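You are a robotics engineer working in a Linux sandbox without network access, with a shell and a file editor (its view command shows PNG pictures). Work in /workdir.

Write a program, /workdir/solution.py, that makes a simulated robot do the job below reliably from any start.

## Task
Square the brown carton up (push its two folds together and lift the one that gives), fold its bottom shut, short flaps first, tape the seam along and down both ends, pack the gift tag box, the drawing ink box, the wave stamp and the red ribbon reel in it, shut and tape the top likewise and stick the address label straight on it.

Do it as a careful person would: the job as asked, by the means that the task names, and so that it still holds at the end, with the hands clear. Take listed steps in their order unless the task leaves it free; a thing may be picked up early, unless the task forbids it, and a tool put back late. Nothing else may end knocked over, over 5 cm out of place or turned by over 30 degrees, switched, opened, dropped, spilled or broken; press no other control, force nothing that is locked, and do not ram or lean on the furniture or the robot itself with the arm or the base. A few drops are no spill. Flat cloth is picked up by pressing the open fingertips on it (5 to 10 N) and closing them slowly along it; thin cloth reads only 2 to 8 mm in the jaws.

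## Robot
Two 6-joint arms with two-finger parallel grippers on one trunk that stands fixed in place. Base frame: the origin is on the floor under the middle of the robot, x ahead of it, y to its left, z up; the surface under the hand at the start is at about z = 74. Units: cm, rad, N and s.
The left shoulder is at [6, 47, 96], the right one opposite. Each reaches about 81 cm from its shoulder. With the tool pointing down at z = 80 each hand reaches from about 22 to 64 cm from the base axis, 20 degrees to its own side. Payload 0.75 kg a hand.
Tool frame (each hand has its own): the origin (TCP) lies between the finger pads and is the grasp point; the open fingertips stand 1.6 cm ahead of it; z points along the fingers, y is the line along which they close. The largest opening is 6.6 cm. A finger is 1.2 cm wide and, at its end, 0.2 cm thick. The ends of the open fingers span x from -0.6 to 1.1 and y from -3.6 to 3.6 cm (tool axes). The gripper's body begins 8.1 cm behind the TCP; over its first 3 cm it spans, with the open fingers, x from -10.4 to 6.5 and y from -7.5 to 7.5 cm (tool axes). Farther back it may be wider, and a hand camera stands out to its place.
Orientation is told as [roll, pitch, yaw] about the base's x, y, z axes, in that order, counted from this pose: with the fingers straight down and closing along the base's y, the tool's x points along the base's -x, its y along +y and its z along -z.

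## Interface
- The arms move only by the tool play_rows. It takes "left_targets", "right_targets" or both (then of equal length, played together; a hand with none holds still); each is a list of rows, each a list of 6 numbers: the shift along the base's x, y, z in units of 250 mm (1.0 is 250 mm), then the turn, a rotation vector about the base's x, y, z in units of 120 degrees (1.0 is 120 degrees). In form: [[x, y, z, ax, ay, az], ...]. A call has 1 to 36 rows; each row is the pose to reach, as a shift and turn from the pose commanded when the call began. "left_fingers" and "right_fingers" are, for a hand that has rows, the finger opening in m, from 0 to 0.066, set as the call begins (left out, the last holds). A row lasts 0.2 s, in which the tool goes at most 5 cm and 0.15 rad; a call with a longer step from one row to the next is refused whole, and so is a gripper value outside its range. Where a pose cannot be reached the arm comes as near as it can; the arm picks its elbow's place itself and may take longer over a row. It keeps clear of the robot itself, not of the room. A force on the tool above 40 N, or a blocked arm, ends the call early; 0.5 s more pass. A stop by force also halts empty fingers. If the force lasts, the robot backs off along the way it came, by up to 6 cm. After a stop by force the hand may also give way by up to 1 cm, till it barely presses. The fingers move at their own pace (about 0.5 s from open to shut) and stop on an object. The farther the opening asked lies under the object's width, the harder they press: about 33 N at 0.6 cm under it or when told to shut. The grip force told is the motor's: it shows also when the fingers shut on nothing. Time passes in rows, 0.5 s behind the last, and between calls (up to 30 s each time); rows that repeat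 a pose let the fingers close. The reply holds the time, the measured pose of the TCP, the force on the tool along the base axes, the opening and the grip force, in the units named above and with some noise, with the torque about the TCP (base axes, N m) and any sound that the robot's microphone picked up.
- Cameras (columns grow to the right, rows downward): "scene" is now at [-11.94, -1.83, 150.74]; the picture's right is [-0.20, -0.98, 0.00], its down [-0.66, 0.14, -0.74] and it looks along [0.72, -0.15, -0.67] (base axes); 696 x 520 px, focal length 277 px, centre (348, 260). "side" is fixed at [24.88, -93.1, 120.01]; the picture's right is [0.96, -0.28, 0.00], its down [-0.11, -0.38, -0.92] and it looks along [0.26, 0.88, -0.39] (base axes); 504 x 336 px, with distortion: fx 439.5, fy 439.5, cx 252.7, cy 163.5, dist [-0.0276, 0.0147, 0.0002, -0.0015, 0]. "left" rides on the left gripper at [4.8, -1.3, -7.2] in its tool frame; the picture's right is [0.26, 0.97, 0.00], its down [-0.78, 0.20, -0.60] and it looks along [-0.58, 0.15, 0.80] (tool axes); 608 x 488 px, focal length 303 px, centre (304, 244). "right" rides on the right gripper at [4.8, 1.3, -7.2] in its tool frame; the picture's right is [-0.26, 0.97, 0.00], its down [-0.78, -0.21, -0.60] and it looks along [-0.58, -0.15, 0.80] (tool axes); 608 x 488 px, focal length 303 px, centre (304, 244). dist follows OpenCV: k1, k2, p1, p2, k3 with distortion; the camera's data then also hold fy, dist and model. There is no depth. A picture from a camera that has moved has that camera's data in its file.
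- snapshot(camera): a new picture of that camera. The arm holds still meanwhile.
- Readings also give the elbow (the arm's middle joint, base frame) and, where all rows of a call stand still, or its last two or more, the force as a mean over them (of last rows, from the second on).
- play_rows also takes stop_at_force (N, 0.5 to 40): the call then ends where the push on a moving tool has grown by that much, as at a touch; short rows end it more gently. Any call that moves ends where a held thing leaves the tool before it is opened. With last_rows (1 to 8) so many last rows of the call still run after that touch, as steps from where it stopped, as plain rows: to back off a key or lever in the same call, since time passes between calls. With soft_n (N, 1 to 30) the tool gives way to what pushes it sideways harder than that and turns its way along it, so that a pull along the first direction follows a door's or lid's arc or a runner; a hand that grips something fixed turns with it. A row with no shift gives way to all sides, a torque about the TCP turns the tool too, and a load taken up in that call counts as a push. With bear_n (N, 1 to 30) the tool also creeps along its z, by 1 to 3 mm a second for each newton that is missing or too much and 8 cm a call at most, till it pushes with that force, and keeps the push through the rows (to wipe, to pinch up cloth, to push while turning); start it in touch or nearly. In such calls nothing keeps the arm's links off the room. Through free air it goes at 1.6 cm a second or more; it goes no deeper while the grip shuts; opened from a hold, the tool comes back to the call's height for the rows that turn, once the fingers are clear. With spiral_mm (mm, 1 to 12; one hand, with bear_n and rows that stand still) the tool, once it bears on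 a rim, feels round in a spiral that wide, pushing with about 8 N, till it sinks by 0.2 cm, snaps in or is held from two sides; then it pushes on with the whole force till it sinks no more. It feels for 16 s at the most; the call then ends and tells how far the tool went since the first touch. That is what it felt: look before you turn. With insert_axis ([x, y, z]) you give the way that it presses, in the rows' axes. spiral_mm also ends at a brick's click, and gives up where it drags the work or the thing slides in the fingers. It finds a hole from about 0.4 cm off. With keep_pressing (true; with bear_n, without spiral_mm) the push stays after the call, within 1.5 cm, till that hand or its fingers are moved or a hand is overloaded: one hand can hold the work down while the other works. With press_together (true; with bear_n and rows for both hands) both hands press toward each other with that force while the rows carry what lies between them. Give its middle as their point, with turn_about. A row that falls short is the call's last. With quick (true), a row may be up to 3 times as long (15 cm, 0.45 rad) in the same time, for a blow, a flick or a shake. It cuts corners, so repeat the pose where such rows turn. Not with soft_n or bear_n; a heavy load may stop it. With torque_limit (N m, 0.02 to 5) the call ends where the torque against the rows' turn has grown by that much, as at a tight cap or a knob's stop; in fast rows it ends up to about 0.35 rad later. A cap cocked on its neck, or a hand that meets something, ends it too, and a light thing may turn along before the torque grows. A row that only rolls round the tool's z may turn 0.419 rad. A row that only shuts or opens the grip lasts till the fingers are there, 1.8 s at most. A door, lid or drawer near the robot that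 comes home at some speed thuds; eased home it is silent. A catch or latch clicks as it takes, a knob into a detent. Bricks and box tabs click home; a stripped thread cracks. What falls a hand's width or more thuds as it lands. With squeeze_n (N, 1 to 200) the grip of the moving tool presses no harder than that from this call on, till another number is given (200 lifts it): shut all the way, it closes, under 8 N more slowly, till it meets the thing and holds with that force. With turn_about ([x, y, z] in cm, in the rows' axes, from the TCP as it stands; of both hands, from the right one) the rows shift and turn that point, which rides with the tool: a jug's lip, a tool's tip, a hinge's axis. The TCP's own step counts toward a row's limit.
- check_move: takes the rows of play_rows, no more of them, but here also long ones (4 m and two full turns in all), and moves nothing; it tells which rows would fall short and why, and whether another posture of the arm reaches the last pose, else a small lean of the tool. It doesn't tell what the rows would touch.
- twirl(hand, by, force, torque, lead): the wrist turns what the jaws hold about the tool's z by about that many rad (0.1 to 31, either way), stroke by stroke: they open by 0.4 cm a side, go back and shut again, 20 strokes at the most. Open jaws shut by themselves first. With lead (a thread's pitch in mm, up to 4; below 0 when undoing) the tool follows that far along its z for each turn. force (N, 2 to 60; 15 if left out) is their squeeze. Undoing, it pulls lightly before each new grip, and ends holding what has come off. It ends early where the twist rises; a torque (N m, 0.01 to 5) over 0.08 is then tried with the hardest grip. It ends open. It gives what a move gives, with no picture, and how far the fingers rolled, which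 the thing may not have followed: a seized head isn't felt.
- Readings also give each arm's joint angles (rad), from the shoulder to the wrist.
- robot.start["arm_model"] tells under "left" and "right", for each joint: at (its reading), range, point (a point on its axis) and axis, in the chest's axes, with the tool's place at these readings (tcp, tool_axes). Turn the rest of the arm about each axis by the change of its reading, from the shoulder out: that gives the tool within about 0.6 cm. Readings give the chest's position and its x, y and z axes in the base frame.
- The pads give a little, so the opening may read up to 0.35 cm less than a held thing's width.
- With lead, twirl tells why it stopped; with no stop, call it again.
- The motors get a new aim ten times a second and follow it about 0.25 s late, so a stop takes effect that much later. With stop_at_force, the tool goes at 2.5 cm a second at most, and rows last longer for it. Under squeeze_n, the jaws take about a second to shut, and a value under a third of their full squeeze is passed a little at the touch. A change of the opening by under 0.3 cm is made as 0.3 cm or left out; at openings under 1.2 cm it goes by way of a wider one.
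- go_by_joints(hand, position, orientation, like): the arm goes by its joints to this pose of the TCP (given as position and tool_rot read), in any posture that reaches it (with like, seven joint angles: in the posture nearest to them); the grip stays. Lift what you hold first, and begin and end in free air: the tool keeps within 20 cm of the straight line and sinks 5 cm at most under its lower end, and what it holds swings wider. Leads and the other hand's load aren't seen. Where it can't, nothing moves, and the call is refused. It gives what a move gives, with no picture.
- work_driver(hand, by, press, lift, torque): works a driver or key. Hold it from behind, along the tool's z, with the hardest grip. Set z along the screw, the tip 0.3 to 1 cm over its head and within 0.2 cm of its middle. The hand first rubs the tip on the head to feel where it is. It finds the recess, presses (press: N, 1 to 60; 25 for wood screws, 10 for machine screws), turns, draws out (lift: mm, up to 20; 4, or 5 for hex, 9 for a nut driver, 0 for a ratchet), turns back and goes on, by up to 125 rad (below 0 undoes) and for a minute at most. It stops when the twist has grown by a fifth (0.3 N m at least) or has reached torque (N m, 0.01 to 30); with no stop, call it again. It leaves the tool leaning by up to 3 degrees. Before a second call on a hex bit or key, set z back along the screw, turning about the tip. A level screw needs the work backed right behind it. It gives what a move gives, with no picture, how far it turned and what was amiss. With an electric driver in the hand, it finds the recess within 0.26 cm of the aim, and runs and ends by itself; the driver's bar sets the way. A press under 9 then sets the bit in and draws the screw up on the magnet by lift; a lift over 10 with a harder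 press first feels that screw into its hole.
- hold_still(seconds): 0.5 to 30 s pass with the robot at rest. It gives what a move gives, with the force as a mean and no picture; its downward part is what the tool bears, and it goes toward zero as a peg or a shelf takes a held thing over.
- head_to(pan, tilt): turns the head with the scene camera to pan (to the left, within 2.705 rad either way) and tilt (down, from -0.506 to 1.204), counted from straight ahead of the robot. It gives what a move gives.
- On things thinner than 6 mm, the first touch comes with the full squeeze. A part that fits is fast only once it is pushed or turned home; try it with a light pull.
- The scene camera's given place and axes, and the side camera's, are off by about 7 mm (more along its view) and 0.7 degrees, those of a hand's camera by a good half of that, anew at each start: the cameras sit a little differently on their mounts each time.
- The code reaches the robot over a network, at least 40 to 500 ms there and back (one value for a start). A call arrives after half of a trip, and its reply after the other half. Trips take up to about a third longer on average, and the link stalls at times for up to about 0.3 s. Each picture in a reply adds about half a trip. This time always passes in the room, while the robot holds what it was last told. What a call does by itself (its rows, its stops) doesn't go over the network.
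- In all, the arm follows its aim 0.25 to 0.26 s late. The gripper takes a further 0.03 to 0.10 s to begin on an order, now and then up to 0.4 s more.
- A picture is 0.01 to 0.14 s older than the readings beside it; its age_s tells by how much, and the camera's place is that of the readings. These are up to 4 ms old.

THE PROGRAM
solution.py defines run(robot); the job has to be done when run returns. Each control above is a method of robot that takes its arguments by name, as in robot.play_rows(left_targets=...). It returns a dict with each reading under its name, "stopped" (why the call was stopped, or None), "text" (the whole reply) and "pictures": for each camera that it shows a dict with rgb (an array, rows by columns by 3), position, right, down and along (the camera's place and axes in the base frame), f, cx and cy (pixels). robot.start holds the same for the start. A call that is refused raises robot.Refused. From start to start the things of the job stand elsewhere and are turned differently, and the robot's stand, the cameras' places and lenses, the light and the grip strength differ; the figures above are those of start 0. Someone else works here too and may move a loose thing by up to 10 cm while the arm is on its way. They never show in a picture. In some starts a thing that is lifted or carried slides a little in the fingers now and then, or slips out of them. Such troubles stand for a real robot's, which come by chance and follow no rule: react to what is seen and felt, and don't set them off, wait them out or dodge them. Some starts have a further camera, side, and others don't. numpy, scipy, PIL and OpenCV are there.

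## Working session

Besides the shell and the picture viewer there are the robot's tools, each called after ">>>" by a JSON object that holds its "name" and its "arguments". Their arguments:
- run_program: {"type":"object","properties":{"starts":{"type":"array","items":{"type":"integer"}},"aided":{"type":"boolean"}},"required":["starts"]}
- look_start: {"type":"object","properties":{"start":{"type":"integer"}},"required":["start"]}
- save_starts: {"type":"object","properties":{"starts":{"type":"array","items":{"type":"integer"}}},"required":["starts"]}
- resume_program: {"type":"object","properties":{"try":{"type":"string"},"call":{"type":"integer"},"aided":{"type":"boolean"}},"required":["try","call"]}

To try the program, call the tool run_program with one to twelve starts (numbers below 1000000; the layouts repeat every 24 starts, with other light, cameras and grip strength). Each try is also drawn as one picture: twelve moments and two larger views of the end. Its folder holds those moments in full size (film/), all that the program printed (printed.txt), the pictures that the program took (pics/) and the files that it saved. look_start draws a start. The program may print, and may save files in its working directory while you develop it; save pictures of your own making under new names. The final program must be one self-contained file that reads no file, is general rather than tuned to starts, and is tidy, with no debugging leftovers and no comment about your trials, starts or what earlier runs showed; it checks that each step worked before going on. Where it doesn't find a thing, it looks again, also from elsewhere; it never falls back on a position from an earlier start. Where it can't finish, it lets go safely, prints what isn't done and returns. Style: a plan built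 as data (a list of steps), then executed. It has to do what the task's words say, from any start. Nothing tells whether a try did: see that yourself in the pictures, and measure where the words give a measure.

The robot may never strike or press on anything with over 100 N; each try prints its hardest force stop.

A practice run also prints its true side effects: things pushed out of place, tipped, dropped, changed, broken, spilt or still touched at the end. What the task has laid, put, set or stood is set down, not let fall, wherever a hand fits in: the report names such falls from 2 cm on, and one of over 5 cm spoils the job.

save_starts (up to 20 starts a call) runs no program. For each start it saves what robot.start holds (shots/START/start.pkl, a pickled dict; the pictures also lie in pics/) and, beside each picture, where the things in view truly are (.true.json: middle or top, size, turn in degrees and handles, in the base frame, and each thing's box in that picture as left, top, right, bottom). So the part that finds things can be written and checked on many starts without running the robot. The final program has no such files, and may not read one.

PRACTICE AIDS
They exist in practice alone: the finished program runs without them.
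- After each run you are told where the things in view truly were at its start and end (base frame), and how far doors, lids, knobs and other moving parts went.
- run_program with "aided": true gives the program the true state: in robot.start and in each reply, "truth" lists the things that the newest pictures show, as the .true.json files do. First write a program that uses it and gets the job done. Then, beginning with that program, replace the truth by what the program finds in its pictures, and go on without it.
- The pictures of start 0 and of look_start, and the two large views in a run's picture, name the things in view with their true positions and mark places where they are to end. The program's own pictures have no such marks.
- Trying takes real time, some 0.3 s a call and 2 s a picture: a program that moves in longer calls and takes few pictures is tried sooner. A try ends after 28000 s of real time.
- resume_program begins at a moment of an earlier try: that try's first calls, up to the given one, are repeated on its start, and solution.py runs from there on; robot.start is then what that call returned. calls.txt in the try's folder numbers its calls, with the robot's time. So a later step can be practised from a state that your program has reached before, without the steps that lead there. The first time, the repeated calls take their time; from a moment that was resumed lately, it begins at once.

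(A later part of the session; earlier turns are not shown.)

```bash
cd /workdir; cat dev/rig0.py
```

```text
import glob, json
HANDS = ('left', 'right')
np.set_printoptions(precision=2, suppress=True, linewidth=170)
def r2(v, n=1): return [round(float(x), n) for x in v]
FRIC = V(1.5, 10, 7, 3, 3, 4) / 1000
KQ = V(86, 270, 225, 35, 75, 20)
def sag(h, q, J):
    p, R, e, w = fk(h, q, True); d = Rz(SG[h] * q[0])[:, 0]
    a, b, c = np.dot(e - SH[h], d) / 30, np.dot(w - e, d) / 30, np.dot(p - w, d) / 20
    return V(0, 12 * a + 11 * b + 3 * c, 6 * b + 3 * c, -J[2, 3] * 0.55, -J[2, 4] * 0.25, 0) / 1000
class Rig:
    def __init__(s, robot):
        s.robot = robot; s.log = []; s.mem = {}; s.bias={h:np.zeros(3) for h in HANDS}; s.used={h:np.zeros(3) for h in HANDS}
        s.r = robot.start
        s.read(robot.start)
        s.cmd = {h: (s.p[h].copy(), s.R[h].copy()) for h in HANDS}
        s.des = dict(s.cmd); s.lag = {h: np.zeros(6) for h in HANDS}; s.push = {h: np.zeros(3) for h in HANDS}
        if robot.start['t'] > 0:
            for f in sorted(glob.glob('/workdir/runs/*/states.pkl'), reverse=True):
                try: L = pickle.load(open(f, 'rb'))
                except Exception: continue
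                hit = [e for e in L if -2.5 < e['t'] - s.t < 0.06 and all(np.linalg.norm(e['p'][h] - s.p[h]) < 0.15 for h in HANDS)]
                if hit:
                    s.cmd = hit[-1]['cmd']; s.des = hit[-1]['des']; s.lag = hit[-1]['lag']; s.push = hit[-1]['push']; s.mem = hit[-1]['mem']; s.bias=hit[-1].get('bias',s.bias); s.used={h:b.copy() for h,b in s.bias.items()}; print('resumed from', f, s.t); break
            else: print('NO STATE')
    def read(s, r):
        s.t = r['t']; s.r = r
        s.p = {h: V(*r[h + '_position']) for h in HANDS}
        s.R = {h: rpy2R(r[h + '_tool_rot']) for h in HANDS}
        s.q = {h: q6of(r[h + '_joint angles']) for h in HANDS}
        s.F = {h: V(*r[h + '_contact_force']) for h in HANDS}
        s.T = {h: V(*r[h + '_torque']) for h in HANDS}
        s.w = {h: r[h + '_gripper_width'] for h in HANDS}
    def note(s, tag=''):
        s.log.append(pickle.loads(pickle.dumps(dict(t=s.t, tag=tag, p=s.p, R=s.R, q=s.q, F=s.F, T=s.T, w=s.w, cmd=s.cmd, des=s.des, lag=s.lag, push=s.push, mem=s.mem, bias=s.bias, stopped=s.r['stopped']))))
        pickle.dump(s.log, open('states.pkl', 'wb'))
    def say(s, tag='', hs=HANDS):
        print(f'[{s.t}] {tag}', *[f"{h[0].upper()} p{r2(s.p[h])} d{r2(s.p[h] - s.des[h][0])} F{r2(s.F[h], 0)} w{s.w[h]}" for h in hs])
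    def aim_for(s, h, L, f0, f1):
        out = []; q0 = ik(h, s.des[h][0] + s.used[h], s.des[h][1], near=s.q[h], m=-0.2)
        if q0 is None: q0 = s.q[h]
        s.used[h] = s.bias[h].copy()
        lag = s.lag[h]
        for i, (p, R) in enumerate(L):
            q = ik(h, p + s.bias[h], R, near=q0, m=-0.2)
            if q is None or margin(q) < 0 and margin(q) < margin(q0) - 1e-6: raise RuntimeError(f'unreachable {h} {r2(p)} {q}')
            if np.abs(q - q0).max() > 0.6: raise RuntimeError(f'jump {h} {q0} {q}')
            lag = np.clip(lag + (q - q0) / 0.012, -1, 1); q0 = q
            f = f0 + (f1 - f0) * min(1, (i + 1) / min(len(L), 4))
            J = jac(h, q)
            out.append((fk(h, q + FRIC * lag - sag(h, q, J) + J[:3].T @ f / 100 / KQ), lag))
        return out
    def rows(s, P, fingers=None, push=None, **kw):
        n = max(len(v) for v in P.values())
        C = {h: s.aim_for(h, L + [L[-1]] * (n - len(L)), s.push[h], V(*(push or {}).get(h, s.push[h]))) for h, L in P.items()}
        for h in P:
            s.push[h] = V(*(push or {}).get(h, s.push[h]))
            P[h] = P[h] + [P[h][-1]] * (n - len(P[h]))
        i = 0
        while i < n:
            prev = {h: C[h][i - 1][0] if i else s.cmd[h] for h in P}
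            if any(np.linalg.norm(C[h][i][0][0] - prev[h][0]) > 4.95 or np.linalg.norm(logR(C[h][i][0][1] @ prev[h][1].T)) > 0.148 for h in P):
                for h in P:
                    (p, R), lag = C[h][i]
                    C[h].insert(i, (((p + prev[h][0]) / 2, rv(logR(R @ prev[h][1].T) / 2) @ prev[h][1]), lag)); P[h].insert(i, P[h][i])
                n += 1
            else: i += 1
        for i in range(0, n, 36):
            a = dict(kw)
            for h in P:
                p0, Q0 = s.cmd[h]
                a[h + '_targets'] = [[float(x) for x in (*((p - p0) / 25), *(logR(R @ Q0.T) / (2 * math.pi / 3)))] for (p, R), _ in C[h][i:i + 36]]
                if fingers and h in fingers: a[h + '_fingers'] = fingers[h] / 100
            r = s.robot.play_rows(**a)
            s.read(r)
            odd = {k: v for k, v in r.items() if k not in s.robot.start and k not in ('truth', 'pictures') and 'allow a turn' not in k and 'stop' not in k and 'mean force' not in k}
            if odd: print('  !', str(odd)[:400])
            if any('out of reach' in k for k in odd): raise RuntimeError('fell short')
            k = min(n, i + 36) - 1
            for h in P:
                s.cmd[h], s.lag[h] = C[h][k]; s.des[h] = P[h][k]
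                if r['stopped'] or any(k in kw for k in ('bear_n', 'soft_n')) or any(h + ' hand out of reach' in k for k in r):
                    s.cmd[h] = s.des[h] = (s.p[h].copy(), s.R[h].copy()); s.push[h] = np.zeros(3); s.bias[h] = np.zeros(3); s.used[h] = np.zeros(3)
            s.note('rows')
            if r['stopped']:
                print('  stopped:', r['stopped'][:90]); return False
        return True
    def move(s, v=15.0, w=0.6, fingers=None, hold=0, kw=None, push=None, **way):
        way = {h: ([x] if isinstance(x, tuple) else x) for h, x in way.items()}
        P = {h: [] for h in way}; cur = {h: s.des[h] for h in way}
        for k in range(max(len(x) for x in way.values())):
            tg = {}
            for h, x in way.items():
                p, R = x[min(k, len(x) - 1)]
                tg[h] = (cur[h][0] if p is None else np.asarray(p, float), cur[h][1] if R is None else R)
            n = max(1, *[math.ceil(max(np.linalg.norm(tg[h][0] - cur[h][0]) / (v * .2), np.linalg.norm(logR(tg[h][1] @ cur[h][1].T)) / (w * .2)) - 1e-6) for h in way])
            for h in way:
                d = logR(tg[h][1] @ cur[h][1].T)
                P[h] += [(cur[h][0] + (tg[h][0] - cur[h][0]) * i / n, rv(d * i / n) @ cur[h][1]) for i in range(1, n + 1)]
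            cur = tg
        for h in way: P[h] += [P[h][-1]] * hold
        return s.rows(P, fingers, push, **(kw or {}))
    def settle(s, *hs, tol=0.25):
        for i in range(2):
            bad = [h for h in hs if np.linalg.norm(s.des[h][0] - s.p[h]) > tol]
            if not bad: return
            for h in bad: s.bias[h] = s.bias[h] + 0.8 * np.clip(s.des[h][0] - s.p[h], -1.5, 1.5)
            s.rows({h: [s.des[h]] * 2 for h in bad})
    def shift(s, h, d, **kw): return s.move(**{h: (s.des[h][0] + V(*d), None)}, **kw)
    def grip(s, h, wd, n=4, **kw): return s.rows({h: [s.des[h]] * n}, {h: wd}, **kw)
    def jmove(s, fingers=None, **tg):
        P = {}
        for h, (p, R, *near) in tg.items():
            p = np.asarray(p, float)
            q0 = ik(h, *s.des[h], near=s.q[h], m=-0.1)
            if q0 is None: q0 = s.q[h]
            S = [q for q in ik_all(h, p, R) if margin(q) > 0.02]
            if not S: raise RuntimeError(f'no ik {h} {p}')
            q1 = min(S, key=lambda q: np.abs(q - near[0])[3:].sum()) if near else min(S, key=lambda q: abs(q[3]) + (q[4] < 0) * 1.2)
            if q0[4] * q1[4] < 0 or min(abs(q0[4]), abs(q1[4])) < 0.12:
                gbj(s, h, p, R, q1); P[h] = [(p, R)]; continue
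            n = 2
            while True:
                L = [fk(h, q0 + (q1 - q0) * i / n) for i in range(n + 1)]
                L[0] = s.des[h]
                if all(np.linalg.norm(a[0] - b[0]) < 4.5 and np.linalg.norm(logR(a[1] @ b[1].T)) < 0.14 for a, b in zip(L, L[1:])) and np.abs(q1 - q0).max() / n < 0.2 or n > 100: break
                n += 1
            P[h] = L[1:]
        return s.rows(P, fingers)
    def snap(s, cam):
        r = s.robot.snapshot(camera=cam)
        s.truth = {t['name']: t for t in r.get('truth', [])}
        return r['pictures'][cam]
    def tell(s, tag='', cams=('side',), names=()):
        th = {}
        for c in cams:
            s.snap(c); th.update(s.truth)
        s.truth = th
        s.say(tag)
        o = []
        for n, t in sorted(th.items()):
            if 'now' in t: o.append(''.join(x[0] for x in n.split()[2:]) + f"={t['now']:.0f}")
            elif n == 'brown carton' or any(k in n for k in names): o.append(f"{n} {t.get('centre')} y{t['yaw']} t{t.get('tilt')}")
        print('     ', ' '.join(o))
def aim(az, tilt, roll=0.0):
    """tool leaning by tilt (deg) from straight down toward heading az; roll about tool z"""
    return Rz(math.radians(az)) @ Ry(math.pi - math.radians(tilt)) @ Rz(math.radians(roll))
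def tip(p, R): return (np.asarray(p, float) - R[:, 2] * 1.6, R)
def gbj(g, h, p, R, near=None):
    q = ik(h, np.asarray(p, float), R, near=near)
    r = g.robot.go_by_joints(hand=h, position=list(map(float, p)), orientation=list(map(float, R2rpy(R))), like=q7of(q))
    g.read(r); g.cmd[h] = (np.asarray(p, float), R); g.des[h] = (g.p[h].copy(), g.R[h].copy()); g.push[h] = np.zeros(3); g.note('gbj')
def home(g):
    for h in HANDS: gbj(g, h, g.p[h] + V(0, 0, 1), g.R[h], near=g.q[h])
def creep(g, h, z):
    """come down from above until the read height is z"""
    for i in range(8):
        e = g.p[h][2] - z
        if e < 0.04: return
        g.shift(h, (0, 0, -max(0.06, e * 0.8)), v=2)
def best(h, p, Rs):
    sc = [(margin(q) if (q := ik(h, np.asarray(p, float), R)) is not None else -9) for R in Rs]
    return Rs[int(np.argmax(sc))]
Z=V(0,0,1)
def gunpose(g, cams=('scene',)):
    for c in cams:
        g.snap(c)
        if 'blue tape gun' in g.truth: break
    else: return None
    t=g.truth['blue tape gun']; H=V(*t['handles'][0]); d=V(*t['centre'])-H
    from scipy.optimize import least_squares
    def res(x):
        G=rv(x); yaw=math.degrees(math.atan2(G[1,0],G[0,0]))
        return [*(G@V(9.37,1.8,0)-d)*5, math.degrees(math.acos(np.clip(G[2,2],-1,1)))-t['tilt'], ((yaw-t['yaw']+180)%360-180)*math.hypot(G[0,0],G[1,0])*.5]
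    S=min((least_squares(res,Rot.random(random_state=i).as_rotvec()) for i in range(12)),key=lambda r:r.cost)
    if 'M' in g.mem and t['tilt']>3: S=least_squares(res,logR(g.R['right']@g.mem['M'].T))
    return H,rv(S.x)
def inhand(g,tag='',cams=('scene','side','right')):
    r=gunpose(g,cams)
    if r is None: print(tag,'gun unseen'); return
    H,G=r; M=g.R['right'].T@G
    print(tag,'tcp in gun',r2(G.T@(g.p['right']-H)),'beta',round(math.degrees(math.atan2(-M[2,2],M[2,0]))),'skew',r2(np.degrees([M[1,0],M[1,2]]),0),'X',r2(G[:,0],2),'F',r2(g.F['right']),'T',r2(g.T['right'],2),'w',g.w['right'])
    return H,G
def wall(g):
    g.snap('scene'); t=g.truth
    a=[t[k]['now'] for k in ('brown carton left wall','brown carton right wall') if k in t]+[180-t[k]['now'] for k in ('brown carton back wall',) if k in t]
    return a[0], [(t[k]['centre'],t[k]['yaw'],t[k].get('tilt')) for k in ('brown carton',) if k in t]
ROLLER=V(23.5,-3.2,0)
def gunframe(az,lean):
    """roller axis level, travel toward heading az, handle leading by lean (deg) from upright"""
    s=V(math.cos(math.radians(az)),math.sin(math.radians(az)),0); l=math.radians(lean)
    X=-Z*math.cos(l)-s*math.sin(l); Y=-s*math.cos(l)+Z*math.sin(l)
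    return np.column_stack([X,Y,np.cross(X,Y)])
def hold_gun(g,H,G):
    g.mem['M']=G.T@g.R['right']; g.mem['tcp']=G.T@(g.p['right']-H)
def gunat(g,r,G):
    return (r+G@(g.mem['tcp']-ROLLER), G@g.mem['M'])
def take_gun(g):
    H,G=gunpose(g,('right','scene','side')) or (V(51.3,-63.5,76.9)-Rz(rd(22.5))@V(9.37,1.8,0),Rz(rd(22.5))); az=math.degrees(math.atan2(G[1,0],G[0,0]))
    R=aim(az,42,180); p=H+G[:,0]*4.5-Z*.5
    g.jmove(right=(p-R[:,2]*7+Z*3,R),fingers={'right':5}); g.move(right=[(p-R[:,2]*4,R),(p,R)],v=6,hold=1)
    g.mem['gunhome']=(p,R)
    g.grip('right',0); g.shift('right',(0,0,22),v=8,push={'right':Z*5}); hold_gun(g,*inhand(g,'lifted'))
def hd(az): return V(math.cos(math.radians(az)),math.sin(math.radians(az)),0)
def carton(g,cams=('scene',),say=None):
    """true frame: x along the length (left wall to right wall), z bottom to top, y toward the front wall"""
    from scipy.optimize import least_squares
    T={}
    for c in cams: g.snap(c); T.update(g.truth)
    T={k[13:]:v for k,v in T.items() if k.startswith('brown carton')}
    a=[T[k]['now'] for k in ('left wall','right wall') if k in T]+[180-T[k]['now'] for k in ('back wall',) if k in T]
    th=math.radians(a[0]) if a else math.pi/2
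    e=V(math.cos(th),-math.sin(th),0); n=V(math.sin(th),math.cos(th),0)
    mid={'front':-7*e+V(0,.175,0),'back':7*e-V(0,.175,0),'left':V(-10,0,0)-.175*n,'right':V(10,0,0)+.175*n}
    P=[]
    for k,t in T.items():
        w=k.split()
        if k=='': P.append((mid['front'],t['centre']))
        elif k.endswith('wall'): P.append((mid[w[0]],t['centre']))
        elif k.endswith('flap'): P.append((mid[w[0]]+Z*(5.07 if w[0] in('front','back') else 4.68)*(1 if w[1]=='top' else -1),t['pivot']))
    A=np.array([p[0] for p in P]); B=np.array([p[1] for p in P],float)
    K=Rot.align_vectors(B-B.mean(0),A-A.mean(0))[0].as_matrix(); c=B.mean(0)-K@A.mean(0)
    fl={''.join(x[0] for x in k.split()[:2]):round(t['now']) for k,t in sorted(T.items()) if k.endswith('flap')}
    if say is not None: print(f'[{g.t}]',say,'c',r2(c),'ex',r2(K[:,0],2),'ez',r2(K[:,2],2),'th',round(math.degrees(th)),str(fl).replace("'",""),'res',round(float(np.abs(A@K.T+c-B).max()),2))
    return c,K,math.degrees(th)
def rd(a): return math.radians(a)
def azof(v): return math.degrees(math.atan2(v[1],v[0]))
def turn(g,c,u,half,ang,z1,up=1.8,zt=90.5,f=5,lh=0,roll=90,to=None,lt=58):
    """u: level unit vector from right hand to left hand; turn by ang about u"""
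    az=azof(u); RL=aim(az+180+lh,lt,0)
    def RH(x,a,o=0): return tip(x+rv(u*rd(a))@(Z*up)-u*(half+o),aim(az,90,roll+a))
    def LH(x,a,o=0): return tip(x+rv(u*rd(a))@(Z*up)+u*(half+o),RL)
    transit(g,right=RH(c+Z*4,0,5),left=LH(c+Z*4,0,5),fingers={'left':0,'right':6.5})
    g.move(right=[RH(c,0,3),RH(c,0,.0)],left=[LH(c,0,3),LH(c,0,.6)],v=5); carton(g,say='touch')
    g.move(right=RH(c,0),left=LH(c,0),push={'right':u*f,'left':-u*f},hold=5); carton(g,say='squeezed'); g.say(); g.snap('side')
    def both(cs,As,**kw): g.move(right=[RH(x,a) for x,a in zip(cs,As)],left=[LH(x,a) for x,a in zip(cs,As)],**kw)
    top=V(c[0],c[1],zt); both([top],[0],v=6); carton(g,say='lifted')
    n=int(abs(ang)//15); As=[ang*(i+1)/n for i in range(n)]
    both([top]*(n//2),As[:n//2]); carton(g,say='half'); g.snap('side')
    both([top]*(n-n//2),As[n//2:]); carton(g,say='turned'); g.snap('side')
    e=V(c[0],c[1],z1-.2) if to is None else V(*to,z1-.2)
    both([V(e[0],e[1],z1+2.5),e],[ang,ang],v=5); carton(g,say='down'); g.say()
    g.move(right=RH(e,ang,1),left=LH(e,ang,1),push={'right':0*Z,'left':0*Z},hold=2)
    g.move(right=RH(e,ang,5),left=LH(e,ang,5),v=6)
BODY=np.array([[0,3.6,1.6],[0,-3.6,1.6]]+[[x,y,z] for x in (-2.2,2.2) for y in (-8,8) for z in (-6.3,-9.5)]+[[6.5,y,-7] for y in (-3,3)]+[[-10.4,y,z] for y in (-2.5,2.5) for z in (-10,-13.5)]+[[x,y,-20] for x in (-3,3) for y in (-3,3)],float)
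GUNPTS=np.array([[x,y,z] for x,y in ((-6,0),(12.6,7.8),(17.9,2.5),(24.7,-3.2),(23.5,-4.4),(23,1)) for z in (-2.8,2.8)],float)
def lowest(g,h,p,R):
    P=BODY
    if h=='right' and g.mem.get('gun'): P=np.vstack([P,(GUNPTS-g.mem['tcp'])@g.mem['M']])
    return p[2]+(P@R[2]).min()
def raised(g,h,p,R,zs): return (V(p[0],p[1],p[2]+max(0,zs-lowest(g,h,p,R))),R)
def pick_q(h,p,R,q0):
    S=[q for q in ik_all(h,p,R) if margin(q)>0.02]
    if not S: raise RuntimeError(f'no ik {h} {r2(p)}')
    return min(S,key=lambda q: abs(q[3])+(q[4]<0)*1.2)
def jline(h,q0,q1):
    n=2
    while True:
        L=[fk(h,q0+(q1-q0)*i/n) for i in range(n+1)]
        if all(np.linalg.norm(a[0]-b[0])<4.2 and np.linalg.norm(logR(a[1]@b[1].T))<0.135 for a,b in zip(L,L[1:])) and np.abs(q1-q0).max()/n<0.2 or n>100: return L[1:]
        n+=1
def transit(g,zs=101,fingers=None,v=15,**tg):
    """up, across above zs, and down to each target"""
    up={h:raised(g,h,*g.des[h],zs) for h in tg}
    for h in tg: g.bias[h]=np.zeros(3)
    if any(up[h][0][2]>g.des[h][0][2]+.1 for h in tg): g.move(**up,v=20)
    P={}
    for h,(p,R,*near) in tg.items():
        p=np.asarray(p,float); q0=ik(h,*g.des[h],near=g.q[h],m=-.1)
        hp=raised(g,h,p,R,zs)[0]
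        qe=ik(h,p,R,near=near[0]) if near else pick_q(h,p,R,q0)
        q1=qe
        for i in range(1,9): q1=ik(h,p+(hp-p)*i/8,R,near=q1,m=-.1)
        if q0[4]*q1[4]<0 or min(abs(q0[4]),abs(q1[4]))<.12:
            g.move(**{h:raised(g,h,*g.des[h],zs+10)},v=20)
            hp2=raised(g,h,p,R,zs+8)[0]
            gbj(g,h,hp2,R,ik(h,hp2,R,near=q1)); P[h]=[(hp2,R)]; continue
        L=jline(h,q0,q1)
        P[h]=[raised(g,h,a,b,zs) for a,b in L]
    g.rows(P,fingers)
    return g.move(**{h:(np.asarray(t[0],float),t[1]) for h,t in tg.items()},v=v)
def flaps(g,tag,end='bottom'):
    g.snap('scene'); T=g.truth
    print(f'[{g.t}]',tag,' '.join(k.split()[2][0]+str(round(t['now'])) for k,t in sorted(T.items()) if k.endswith(end+' flap')),'L',r2(g.F['left'],0),'R',r2(g.F['right'],0))
def arc(H,n,R,a,r=4.5,o=.4):
    a=rd(a); return tip(H+r*(math.sin(a)*n+math.cos(a)*Z)+o*(-math.cos(a)*n+math.sin(a)*Z),R)
def swing(g,c,K,side,to,daz,top=12.07,h='right',tilt=0):
    """pinch the upright long flap on side (+1 front, -1 back), carry the carton to 'to', turned by daz"""
    off=K[:,1]*7.175*side+Z*(top-1.6)
    cands=[aim(azof(K[:,0])+k,tilt) for k in (0,180)]
    def sc(R0):
        q=None;m=9
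        for s in np.linspace(0,1,6):
            q=ik(h,c+(V(*to,c[2])-c)*s+Rz(rd(daz*s))@off,Rz(rd(daz*s))@R0,near=q)
            if q is None: return -9
            m=min(m,margin(q),3.0-abs(q[5]))
        return m
    R0=max(cands,key=sc)
    transit(g,**{h:(c+off+Z*4,R0)},fingers={h:4}); g.move(**{h:(c+off,R0)},v=8); g.grip(h,0,n=3)
    g.move(**{h:[(c+(V(*to,c[2])-c)*s+Rz(rd(daz*s))@off,Rz(rd(daz*s))@R0) for s in np.linspace(0,1,7)[1:]]},v=8,w=.5,hold=1)
    g.grip(h,3,n=2); g.shift(h,(0,0,5))
def peg(g,c,K,sg,hz=4.68):
    n=-K[:,0]*sg; H=c-n*10.17+Z*hz
    R=aim(azof(K[:,0])+90,8)
    at=lambda w,z: tip(H+n*(w/2-.2-max(0,w-4.5))+Z*z+hd(azof(K[:,0])+90)*1.2,R)
    transit(g,zs=H[2]+9,right=at(5.5,6),fingers={'right':5.5})
    g.move(right=at(5.5,-3.5),v=6)
    for w in (3.5,1.8): g.move(right=at(w,-3.5),fingers={'right':w},hold=2)
    g.move(right=at(w,-3.5),hold=10)
    g.move(right=at(5.5,-3.5),fingers={'right':5.5},hold=1)
    g.move(right=at(5.5,6),v=10)
def pairfold(g,c,d,half,hz,r=5.3,dw=15,F=5,lh=0):
    """d: level unit vector from the right hand to the left"""
    n={'right':d,'left':-d}; H={h:c-n[h]*half+Z*hz for h in n}
    R={h:aim(azof(n[h])+lh*(h=='left'),52) for h in n}
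    def at(As,**k): return {h:[arc(H[h],n[h],R[h],a,**k) for a in As] for h in n}
    transit(g,zs=c[2]+hz+9,**{h:arc(H[h],n[h],R[h],0,5,3) for h in n},fingers={'right':6.6,'left':0 if lh else 6.6})
    g.settle(*n); g.say('ready')
    def f(a): return {h:F*(n[h]*math.cos(rd(a))-Z*math.sin(rd(a))) for h in n}
    g.move(**at([0],r=r),v=6)
    for a in (15,30,45,60,75,92):
        g.move(**at([a],r=r),v=4,push=f(a),hold=1)
        if a<90:
            for i in range(3):
                e={h:g.des[h][0]-g.p[h] for h in n}
                if max(e[h]@n[h] for h in n)<.5: break
                for h in n: g.bias[h]=g.bias[h]+e[h]*.9
                g.rows({h:[g.des[h]]*2 for h in n})
        pass
        for h in n: g.bias[h]=g.bias[h]*(1 if a<45 else .75 if a<60 else .5 if a<75 else 0)
    g.move(**at([92],r=r),hold=dw); flaps(g,'folded'); g.say()
    g.move(**at([70,45],r=r,o=1.5),v=8,push={h:0*Z for h in n}); flaps(g,'let go')
def roller(g,cams=('scene','side')):
    r=gunpose(g,cams)
    if r is None: return None
    H,G=r; return H+G@ROLLER
def flip(g,c,K,to,az1,sgn=-1,up=2.0,f=4,zt=91):
    az0=azof(-K[:,1]); half=7.35
    def poses(x,az,a,o=0,lh=0):
        u=hd(az); P=x+rv(u*rd(sgn*a))@(-Z*up); roll=180+sgn*a
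        R=aim(az,90,roll)@Ry(rd(12*math.cos(rd(a))*-1))
        return dict(right=tip(P-u*(half+o),R),left=tip(P+u*(half+o),aim(az+180+lh,78,0)))
    def go(L,**k): g.move(**{h:[p[h] for p in L] for h in HANDS},**k)
    def sq(az,k=1): return {'right':hd(az)*f*k,'left':-hd(az)*f*k}
    p=poses(c+Z*5,az0,0,5,25); p['right']=(*p['right'],V(0,0,0,2.3,1.1,.3))
    transit(g,zs=93,**p,fingers={'left':0,'right':6.5})
    go([poses(c,az0,0,3,25)],v=8); g.settle(*HANDS); go([poses(c,az0,0,0,25)],v=4); carton(g,say='touch')
    go([poses(c,az0,0,0,25)],push=sq(az0),hold=3); carton(g,say='squeezed')
    e=V(*to,c[2])
    for i in (1,2,3):
        az=az0+(az1-az0)*i/3; go([poses(c+(e-c)*i/3,az,0,0,25-25*i/3)],push=sq(az),v=6)
    carton(g,say='yawed'); g.say()
    top=V(*to,zt); go([poses(top,az1,0)],v=6); carton(g,say='lifted')
    for k in range(3):
        go([poses(top,az1,a+60*k) for a in (15,30,45,60)]); carton(g,say='turn'); g.snap('side')
    go([poses(V(*to,82),az1,180)],v=8); carton(g,say='over'); go([poses(V(*to,79.1),az1,180)],v=4); carton(g,say='down'); g.say(); g.snap('side')
    go([poses(V(*to,79.3),az1,180,1)],push=sq(az1,0),hold=2); go([poses(V(*to,82),az1,180,4),poses(V(*to,92),az1,180,5)],v=8)
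ITEM={'gift tag box':(9,5.2,3),'drawing ink box':(4.2,4.2,5.5),'wave stamp':(6.4,4,2.7),'red ribbon reel':(5.2,5.2,2.4)}
def item(g,n,cams=('scene','side','right','left')):
    for c in cams:
        g.snap(c)
        if n in g.truth: t=g.truth[n]; return V(*t['centre']),t['yaw'],t.get('tilt')
def grasp_at(n,c,az,tilt,depth):
    return tip(c+Z*(ITEM[n][2]/2-depth),aim(az,tilt))
def heads(n,yaw): return [yaw+k for k in range(0,360,{'red ribbon reel':15,'drawing ink box':90}.get(n,180))]
def pick(g,h,n,tilt=22,depth=1.3,want=None):
    c,yaw,_=item(g,n); rad=azof(c-SH[h]) if want is None else want
    az=min(heads(n,yaw),key=lambda a:abs(wrap(rd(a-rad))))
    p,R=grasp_at(n,c,az,tilt,depth)
    transit(g,zs=93,**{h:(p+Z*5,R)},fingers={h:6.6}); g.settle(h); g.move(**{h:(p,R)},v=6); g.settle(h); g.grip(h,0,kw=None) if 0 else g.rows({h:[g.des[h]]*6},{h:0},squeeze_n=15)
    g.shift(h,(0,0,3),v=6); c2,y2,t2=item(g,n,(h,'scene')); print(n,h,'held',r2(c2-c),round(y2-yaw),t2,'w',g.w[h])
    return az
def place(g,h,n,xy,az,tilt=22,depth=1.3,zs=84):
    p,R=grasp_at(n,V(*xy,74+ITEM[n][2]/2),az,tilt,depth)
    transit(g,zs=zs,**{h:(p+Z*3,R)}); g.settle(h); g.move(**{h:(p,R)},v=5,hold=1); g.grip(h,6.6,n=3); g.shift(h,(0,0,5)); print('  put',item(g,n,(h,'scene')))
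def pack(g,n,a,b,rho,dz=0,tilt=22,depth=1.3):
    c,K,th=carton(g); e=K[:,0]*np.sign(K[0,0]); d=np.cross(Z,e)*np.sign(b)
    R=rv(np.cross(-Z,e)*rd(rho))@aim(azof(d),tilt)
    z=91.8-(12.4*math.cos(rd(rho))-2.1*abs(math.sin(rd(rho))))+dz
    p=V(c[0],c[1],z)+e*a+d*abs(b)
    transit(g,zs=97,right=(V(p[0],p[1],98),R)); g.settle('right'); g.move(right=(p,R),v=8,hold=2); g.say('in',('right',)); print('   before',item(g,n,('right','scene')))
    g.grip('right',min(6.6,g.w['right']+1.2),n=3); print('   after',item(g,n,('right','scene'))); g.move(right=(V(p[0],p[1],98),R)); carton(g,say='')
def spread(g,c,d,F=3):
    n={'right':-d,'left':d}; R={h:aim(azof(-n[h])+(8 if h=='left' else 0),40) for h in n}
    at=lambda b,z: {h:tip(c+n[h]*b+Z*z,R[h]) for h in n}
    transit(g,zs=c[2]+14,**at(4.5,16),fingers={'left':5,'right':5}); g.settle(*n)
    for b,z in ((4.5,11),(5,9.5),(6.5,8.3),(8,7.6),(9,7.0)):
        g.move(**at(b,z),v=5,push={h:n[h]*F-Z*2 for h in n},hold=1); carton(g,say=f'{b} {z}')
    g.say(); g.snap('side')
    g.move(**at(8,16),push={h:0*Z for h in n}); carton(g,say='spread')
```

```bash
cd /workdir; cat src/c_vision.py; cat src/d_things.py
```

```text
# ---------------------------------------------------------------- pictures

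# Hues as (log red/green, log blue/green), counted from the hue of the table top.
HUES = {'card': (0.26, -0.30), 'cream': (0.12, -0.17), 'tape': (0.48, -0.85), 'yellow': (0.24, -1.15),
        'teal': (-0.70, 0.06), 'blue': (-0.48, 0.46), 'navy': (-0.20, 0.52), 'red': (1.10, 0.05)}


def ramp(values, low, high):
    return np.clip((values - low) / (high - low), 0, 1)


def sample(image, pixels):
    pixels = pixels.astype(np.float32)
    return cv2.remap(image, pixels[..., 0], pixels[..., 1], cv2.INTER_LINEAR, borderMode=cv2.BORDER_CONSTANT)


class Picture:
    """One picture, its camera's place, and how much each pixel looks like each paint."""

    def __init__(self, raw, known_table=None):
        self.eye = vec(*raw['position'])
        self.axes = Rotation.from_matrix(np.column_stack([raw['right'], raw['down'], raw['along']])).as_matrix()
        self.focal, self.centre = raw['f'], vec(raw['cx'], raw['cy'])
        self.rgb = cv2.GaussianBlur(np.asarray(raw['rgb'], np.float32), (0, 0), 0.6)
        logs = np.log(self.rgb + 8)
        hue = np.dstack([logs[..., 0] - logs[..., 1], logs[..., 2] - logs[..., 1]])
        self.table = self._table_colour(hue) or known_table or (-0.055, -0.04, 160.0)
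        self.hue = hue - np.float32(self.table[:2])
        self.light = self.rgb.max(2) / self.table[2]
        pale = np.linalg.norm(self.hue - np.float32([0.05, 0]), axis=2) < 0.17
        self.clear = 1 - ((self.light < 0.5) & pale | (self.light < 0.14)).astype(np.float32)
        self.paints = {}

    def _table_colour(self, hue):
        rows, cols = np.mgrid[0:hue.shape[0]:3, 0:hue.shape[1]:3].reshape(2, -1)
        x, y, _ = self.onto(np.column_stack([cols, rows]), TABLE).T
        hues, green = hue[rows, cols], self.rgb[rows, cols, 1]
        keep = (abs(x - 51) < 17) & (abs(y + 40) < 56) & (green > 70) & (abs(hues - [-0.06, -0.045]).max(1) < 0.11)
        if keep.sum() < 300:
            return None
        hues, green = hues[keep], green[keep]
        middle = np.median(hues, 0)
        for radius in (0.05, 0.035, 0.03):
            near = np.linalg.norm(hues - middle, axis=1) < max(radius, np.linalg.norm(hues - middle, axis=1).min() + 0.01)
            middle = np.median(hues[near], 0)
        return float(middle[0]), float(middle[1]), float(np.percentile(green[near], 80))

    def project(self, points):
        local = (points - self.eye) @ self.axes
        return local[..., :2] / np.maximum(local[..., 2:], 0.5) * self.focal + self.centre

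    def onto(self, pixels, z):
        """Where the rays through these pixels meet a level plane."""
        rays = np.column_stack([(pixels - self.centre) / self.focal, np.ones(len(pixels))]) @ self.axes.T
        return self.eye + rays * ((z - self.eye[2]) / np.minimum(rays[:, 2:], -1e-3))

    def paint(self, names):
        """From 0 to 1 for each pixel: does it bear one of these paints?"""
        if names == 'robot':
            return 1 - self.clear
        if names not in self.paints:
            self.paints[names] = (np.max([self._likeness(name) for name in names.split()], 0) * self.clear).astype(np.float32)
        return self.paints[names]

    def _likeness(self, name):
        red, blue = self.hue[..., 0], self.hue[..., 1]
        if name == 'white':
            bright = np.maximum(ramp(self.light, 1.12, 1.3), ramp(red, 0.025, 0.06) * ramp(self.light, 0.75, 0.95))
            return bright * (abs(red - 0.06) < 0.16) * (abs(blue - 0.02) < 0.1)
        if name == 'table':
            return ramp(np.hypot(red, blue), 0.07, 0.035) * (self.light < 1.25)
        size = math.hypot(*HUES[name])
        a, b = vec(*HUES[name]) / size
        along, across = (red * a + blue * b) / size, abs(red * b - blue * a)
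        likeness = ramp(along, 0.15, 0.85) * ramp(across - 0.22 * along * size, 0.09, 0.04)
        if name == 'tape':
            likeness *= ramp(along, 0.55, 0.7)
        if name == 'cream':
            likeness *= ramp(self.light, 0.95, 1.15) * ramp(along, 1.9, 1.5)
        return likeness

    def top_view(self, image, middle, reach, z, cell):
        """A square of a level plane as seen from above; rows run along x and columns along y."""
        steps = np.arange(-round(reach / cell), round(reach / cell) + 1) * cell
        x, y = np.meshgrid(middle[0] + steps, middle[1] + steps, indexing='ij')
        return sample(image, self.project(np.dstack([x, y, np.full_like(x, z)])))


# A shape is a function from a vector of parameters to a list of (paints, corners of a convex part).
# The first of a part's paints is the one that tells it from other things.

def stencil(outlines, size):
    mask = np.zeros(size, np.uint8)
    for outline in outlines:
        hull = cv2.convexHull(np.clip(outline * 16, -1e6, 1e6).astype(np.int32))
        cv2.fillConvexPoly(mask, hull, 1, shift=4)
    return mask


def search(picture, shape, guess, reach, turns):
    """Slide a shape's outline over the table for each turn; its parameters begin with x, y and yaw."""
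    guess = np.array(guess, float)
    corners = np.vstack([part for _, part in shape(guess)])
    z = corners[:, 2].mean()
    radius = np.linalg.norm(picture.onto(picture.project(corners), z)[:, :2] - guess[:2], axis=1).max() * 1.15 + 2
    cell = float(np.clip(radius / 30, 0.25, 0.6))
    half = round(min(radius, 45) / cell)
    views = {}
    best = (-9.0, guess)
    for turn in turns:
        trial = guess + np.eye(len(guess))[2] * turn
        parts, score, area = shape(trial), 0, 0
        for names in {names for names, _ in parts}:
            if names not in views:
                views[names] = [picture.top_view(image, guess, half * cell + reach, z, cell)
                                for image in (picture.paint(names), picture.paint(names.split()[0]), picture.clear)]
            like, key, clear = views[names]
            flat = [(picture.onto(picture.project(p), z)[:, :2] - guess[:2])[:, ::-1] / cell + half for n, p in parts if n == names]
            inside = stencil(flat, (2 * half + 1,) * 2).astype(np.float32)
            around = cv2.dilate(inside, np.ones((9, 9))) - inside
            score = score + cv2.matchTemplate(0.6 * like + 1.4 * key - 0.5 * clear - 0.2, inside, cv2.TM_CCORR)
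            score = score - 0.6 * cv2.matchTemplate(like, around, cv2.TM_CCORR)
            area += inside.sum()
        row, col = np.unravel_index(score.argmax(), score.shape)
        if score[row, col] / max(area, 1) > best[0]:
            trial[:2] += (vec(row, col) - (score.shape[0] - 1) / 2) * cell
            best = (score[row, col] / max(area, 1), trial)
    return best[1]


def outline_samples(picture, parts):
    """Points on the outline of each paint: two corner numbers, the share between them, the outward normal."""
    pixels = [picture.project(part) for _, part in parts]
    hulls = [cv2.convexHull(p.astype(np.float32), returnPoints=False)[:, 0] for p in pixels]
    sides = []
    for p, hull in zip(pixels, hulls):
        along = np.roll(p[hull], -1, 0) - p[hull]
        length = np.linalg.norm(along, axis=1) + 1e-9
        sides.append((length, along[:, ::-1] * [1, -1] / length[:, None]))
    spacing = max(1.2, sum(length.clip(0, 900).sum() for length, _ in sides) / (250 * len(parts) ** 0.5))
    samples, first = {}, 0
    for k, ((names, _), p, hull, (length, normals)) in enumerate(zip(parts, pixels, hulls, sides)):
        counts = np.round(length.clip(0, 900) / spacing).astype(int)
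        side = np.repeat(np.arange(len(hull)), counts)
        share = (np.arange(len(side)) - np.repeat(np.cumsum(counts) - counts, counts) + 0.5) / counts[side]
        a, b = hull[side], np.roll(hull, -1)[side]
        beyond = p[a] + (p[b] - p[a]) * share[:, None] + normals[side] * 0.7
        free = np.ones(len(side), bool)
        for j, (other, _) in enumerate(parts):
            if j != k and other == names:
                free &= (np.einsum('sij,ij->si', beyond[:, None] - pixels[j][hulls[j]], sides[j][1]) > 0).any(1)
        samples.setdefault(names, []).append(np.column_stack([a + first, b + first, share, normals[side]])[free])
        first += len(p)
    return {names: np.vstack(rows) for names, rows in samples.items()}


def edge_offsets(picture, names, points, normals, width, on_dark):
    """How far along each normal the paint ends (nan where it does not), and whether that place is in plain view."""
    steps = np.arange(-width - 2, width + 2.01, 0.5)
    line = points[:, None] + normals[:, None] * steps[:, None]
    like, rgb, clear = (sample(image, line) for image in (picture.paint(names), picture.rgb, picture.clear))
    drop = like[:, :-8] - like[:, 8:]
    slope = np.linalg.norm(rgb[:, 3:-5] - rgb[:, 5:-3], axis=2)
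    strength = slope * ramp(drop, 0.25, 0.7) * np.exp(-0.4 * (steps[4:-4] / width) ** 2)
    rows = np.arange(len(points))
    peak = strength[:, 1:-1].argmax(1) + 1
    before, top, after = (strength[rows, peak + k] for k in (-1, 0, 1))
    offset = steps[4:-4][peak] + 0.5 * np.clip((before - after) / np.minimum(2 * (before - 2 * top + after), -1e-6), -0.5, 0.5)
    found = (top > 2) & (drop[rows, peak] > 0.35)
    middle = len(steps) // 2
    shown = (clear[:, middle - 4] > 0.5) | (names == 'robot')
    if not on_dark:
        found &= clear[rows, peak + 8] > 0.5
        shown &= clear[:, middle + 4] > 0.5
    return np.where(found, offset, np.nan), shown


@dataclass
class Fit:
    values: np.ndarray
    edges: float
    fill: float
    shown: float

    @property
    def good(self):
        return self.edges > 0.5 and self.fill > 0.4 and self.shown > 0.3


def refine(picture, shape, guess, spread, slack=1.5, on_dark=False):
    """Move a shape's outline onto the picture's edges.  spread: how far each parameter may be from the guess."""
    guess, spread = np.array(guess, float), np.array(spread, float)
    free = spread > 0

    def corners(step):
        values = guess.copy()
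        values[free] += step * spread[free]
        return values, picture.project(np.vstack([part for _, part in shape(values)]))

    def on_outline(pixels, rows):
        a, b = pixels[rows[:, 0].astype(int)], pixels[rows[:, 1].astype(int)]
        return a + (b - a) * rows[:, 2:3]

    step, hits, shown = np.zeros(free.sum()), 0, np.zeros(1, bool)
    scale = picture.focal / norm(shape(guess)[0][1].mean(0) - picture.eye)
    fine = max(1.0, 0.12 * scale)
    for share in (1, 1, 0.6, 0.4, 0.25, 0.15):
        width = round(max(2 * fine, slack * scale * share))
        values, pixels = corners(step)
        found, shown = [], []
        for names, rows in outline_samples(picture, shape(values)).items():
            if len(rows):
                offset, plain = edge_offsets(picture, names, on_outline(pixels, rows), rows[:, 3:], width, on_dark)
                found.append(np.column_stack([rows, offset])[np.isfinite(offset)])
                shown += list(plain)
        if sum(map(len, found)) < 8:
            return Fit(values, 0.0, 0.0, 0.0)
        rows = np.vstack(found)
        base = on_outline(pixels, rows)
        slopes = np.column_stack([((on_outline(corners(step + 1e-3 * one)[1], rows) - base) * rows[:, 3:5]).sum(1) * 1e3
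                                  for one in np.eye(len(step))])
        change = np.zeros_like(step)
        for _ in range(6):
            miss = rows[:, 5] - slopes @ change
            weight = 1 / (1 + (miss / max(0.6 * fine, width * 0.35)) ** 2) ** 2 / (2 * fine) ** 2
            change = np.linalg.solve(slopes.T * weight @ slopes + np.eye(len(step)), slopes.T * weight @ rows[:, 5] - step)
        step = step + change
        hits = (abs(rows[:, 5] - slopes @ change) < 1.2 * fine).sum()
    values = corners(step)[0]
    parts, like, area = shape(values), 0.0, 1e-6
    for names in {names for names, _ in parts}:
        inside = stencil([picture.project(p) for n, p in parts if n == names], picture.clear.shape)
        like += (picture.paint(names) * inside).sum()
        area += (np.maximum(picture.clear, names == 'robot') * inside).sum()
    return Fit(values, min(1.0, hits / max(sum(shown), 8)), float(like / area), float(np.mean(shown)))


def locate(picture, shape, guess, reach, turns, spread, on_dark=False):
    """Search for a shape within reach of a guess, then fit it."""
    rough = search(picture, shape, guess, reach, turns)
    if norm(rough[:2] - guess[:2]) > 3:
        rough = search(picture, shape, rough, 3, np.array(turns) - (rough[2] - guess[2]))
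    return refine(picture, shape, rough, spread, on_dark=on_dark)

# ---------------------------------------------------------------- the things of the job

LENGTH, WIDTH, BOARD, FLAP = 20.0, 14.0, 0.35, 7.05
LONG_HINGE, SHORT_HINGE = 5.07, 4.68
LABEL_HEIGHT = 81.5


@dataclass(frozen=True)
class Goods:
    name: str
    size: tuple
    paints: str
    period: int


GIFT = Goods('gift tag box', (9.0, 5.2, 3.0), 'teal white', 180)
INK = Goods('drawing ink box', (4.2, 4.2, 5.5), 'yellow navy', 90)
STAMP = Goods('wave stamp', (6.4, 4.0, 2.7), 'cream card', 180)
REEL = Goods('red ribbon reel', (5.2, 5.2, 2.4), 'red white', 15)


def placed(points, values, z=0.0):
    return points @ yawed(values[2]).T + vec(values[0], values[1], z)


def goods_shape(goods):
    """Parameters: x, y, yaw, height of the foot."""
    a, b, c = goods.size
    body = drum(0, 0, a / 2, (0, c)) if goods is REEL else cuboid((-a / 2, a / 2), (-b / 2, b / 2), (0, c))
    return lambda values: [(goods.paints, placed(body, values, values[3]))]


def label_shape(values):
    """Parameters: x, y, heading of the long side, height."""
    return [('white', placed(cuboid((-5.7, 5.7), (-3.8, 3.8), (0,)), values, values[3]))]


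GUN_PARTS = [('blue', cuboid((-6.5, 6.5), (-1.5, 1.5), (-1.6, 1.6))), ('tape blue', drum(12.6, 2.5, 5.3, (-2.5, 2.5))),
             ('blue navy', drum(12.6, 2.5, 3.5, (2.6,)))]
GUN_MIDDLE = TABLE + 2.9


def gun_shape(values):
    """The tape gun on the table.  Parameters: x, y and heading of the handle."""
    return [(names, placed(part, values, GUN_MIDDLE)) for names, part in GUN_PARTS]


def panel(a, b, across, outward):
    return np.array([p + q + r for p in (a, b) for q in (NONE, across) for r in (NONE, outward * BOARD)])


def tube_shape(values):
    """The carton on its side.  Parameters: x, y of the lower wall, heading of the flaps, angle of the side walls."""
    lean = vec(0, -cosd(values[3]), sind(values[3])) * WIDTH + UP * 0.1
    left, right = vec(0, LENGTH / 2, BOARD), vec(0, -LENGTH / 2, BOARD)
    outward = np.cross(lean, vec(1, 0, 0)) / WIDTH
    walls = [(left, right, -UP, LONG_HINGE), (left + lean, right + lean, UP, LONG_HINGE),
             (left, left + lean, outward, SHORT_HINGE), (right, right + lean, -outward, SHORT_HINGE)]
    return [('card', placed(panel(a - vec(hinge + FLAP, 0, 0), b - vec(hinge + FLAP, 0, 0), vec(2 * (hinge + FLAP), 0, 0), n), values, TABLE))
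            for a, b, n, hinge in walls]


def box_shape(middle_height):
    """The standing carton.  Parameters: x, y, heading of its length, skew, then how far the upper flaps
    are folded in: left and right long flap, front and back short flap."""
    def shape(values):
        along, across = vec(1, 0, 0), vec(sind(values[3]), cosd(values[3]), 0)
        sides = [(across * sign * WIDTH / 2, along * LENGTH, vec(0, sign, 0), LONG_HINGE) for sign in (1, -1)]
        sides += [(along * sign * LENGTH / 2, across * WIDTH, np.cross(across, UP) * sign, SHORT_HINGE) for sign in (1, -1)]
        parts = []
        for (middle, span, outward, hinge), fold in zip(sides, values[4:8]):
            a, b = middle - span / 2 + UP * hinge, middle + span / 2 + UP * hinge
            parts.append(panel(a, b, UP * (TABLE - middle_height - hinge), outward))
            parts.append(panel(a, b, (UP * cosd(fold) - outward * sind(fold)) * FLAP, outward * cosd(fold) + UP * sind(fold)))
        return [('card', placed(part, values, middle_height)) for part in parts]
    return shape
```

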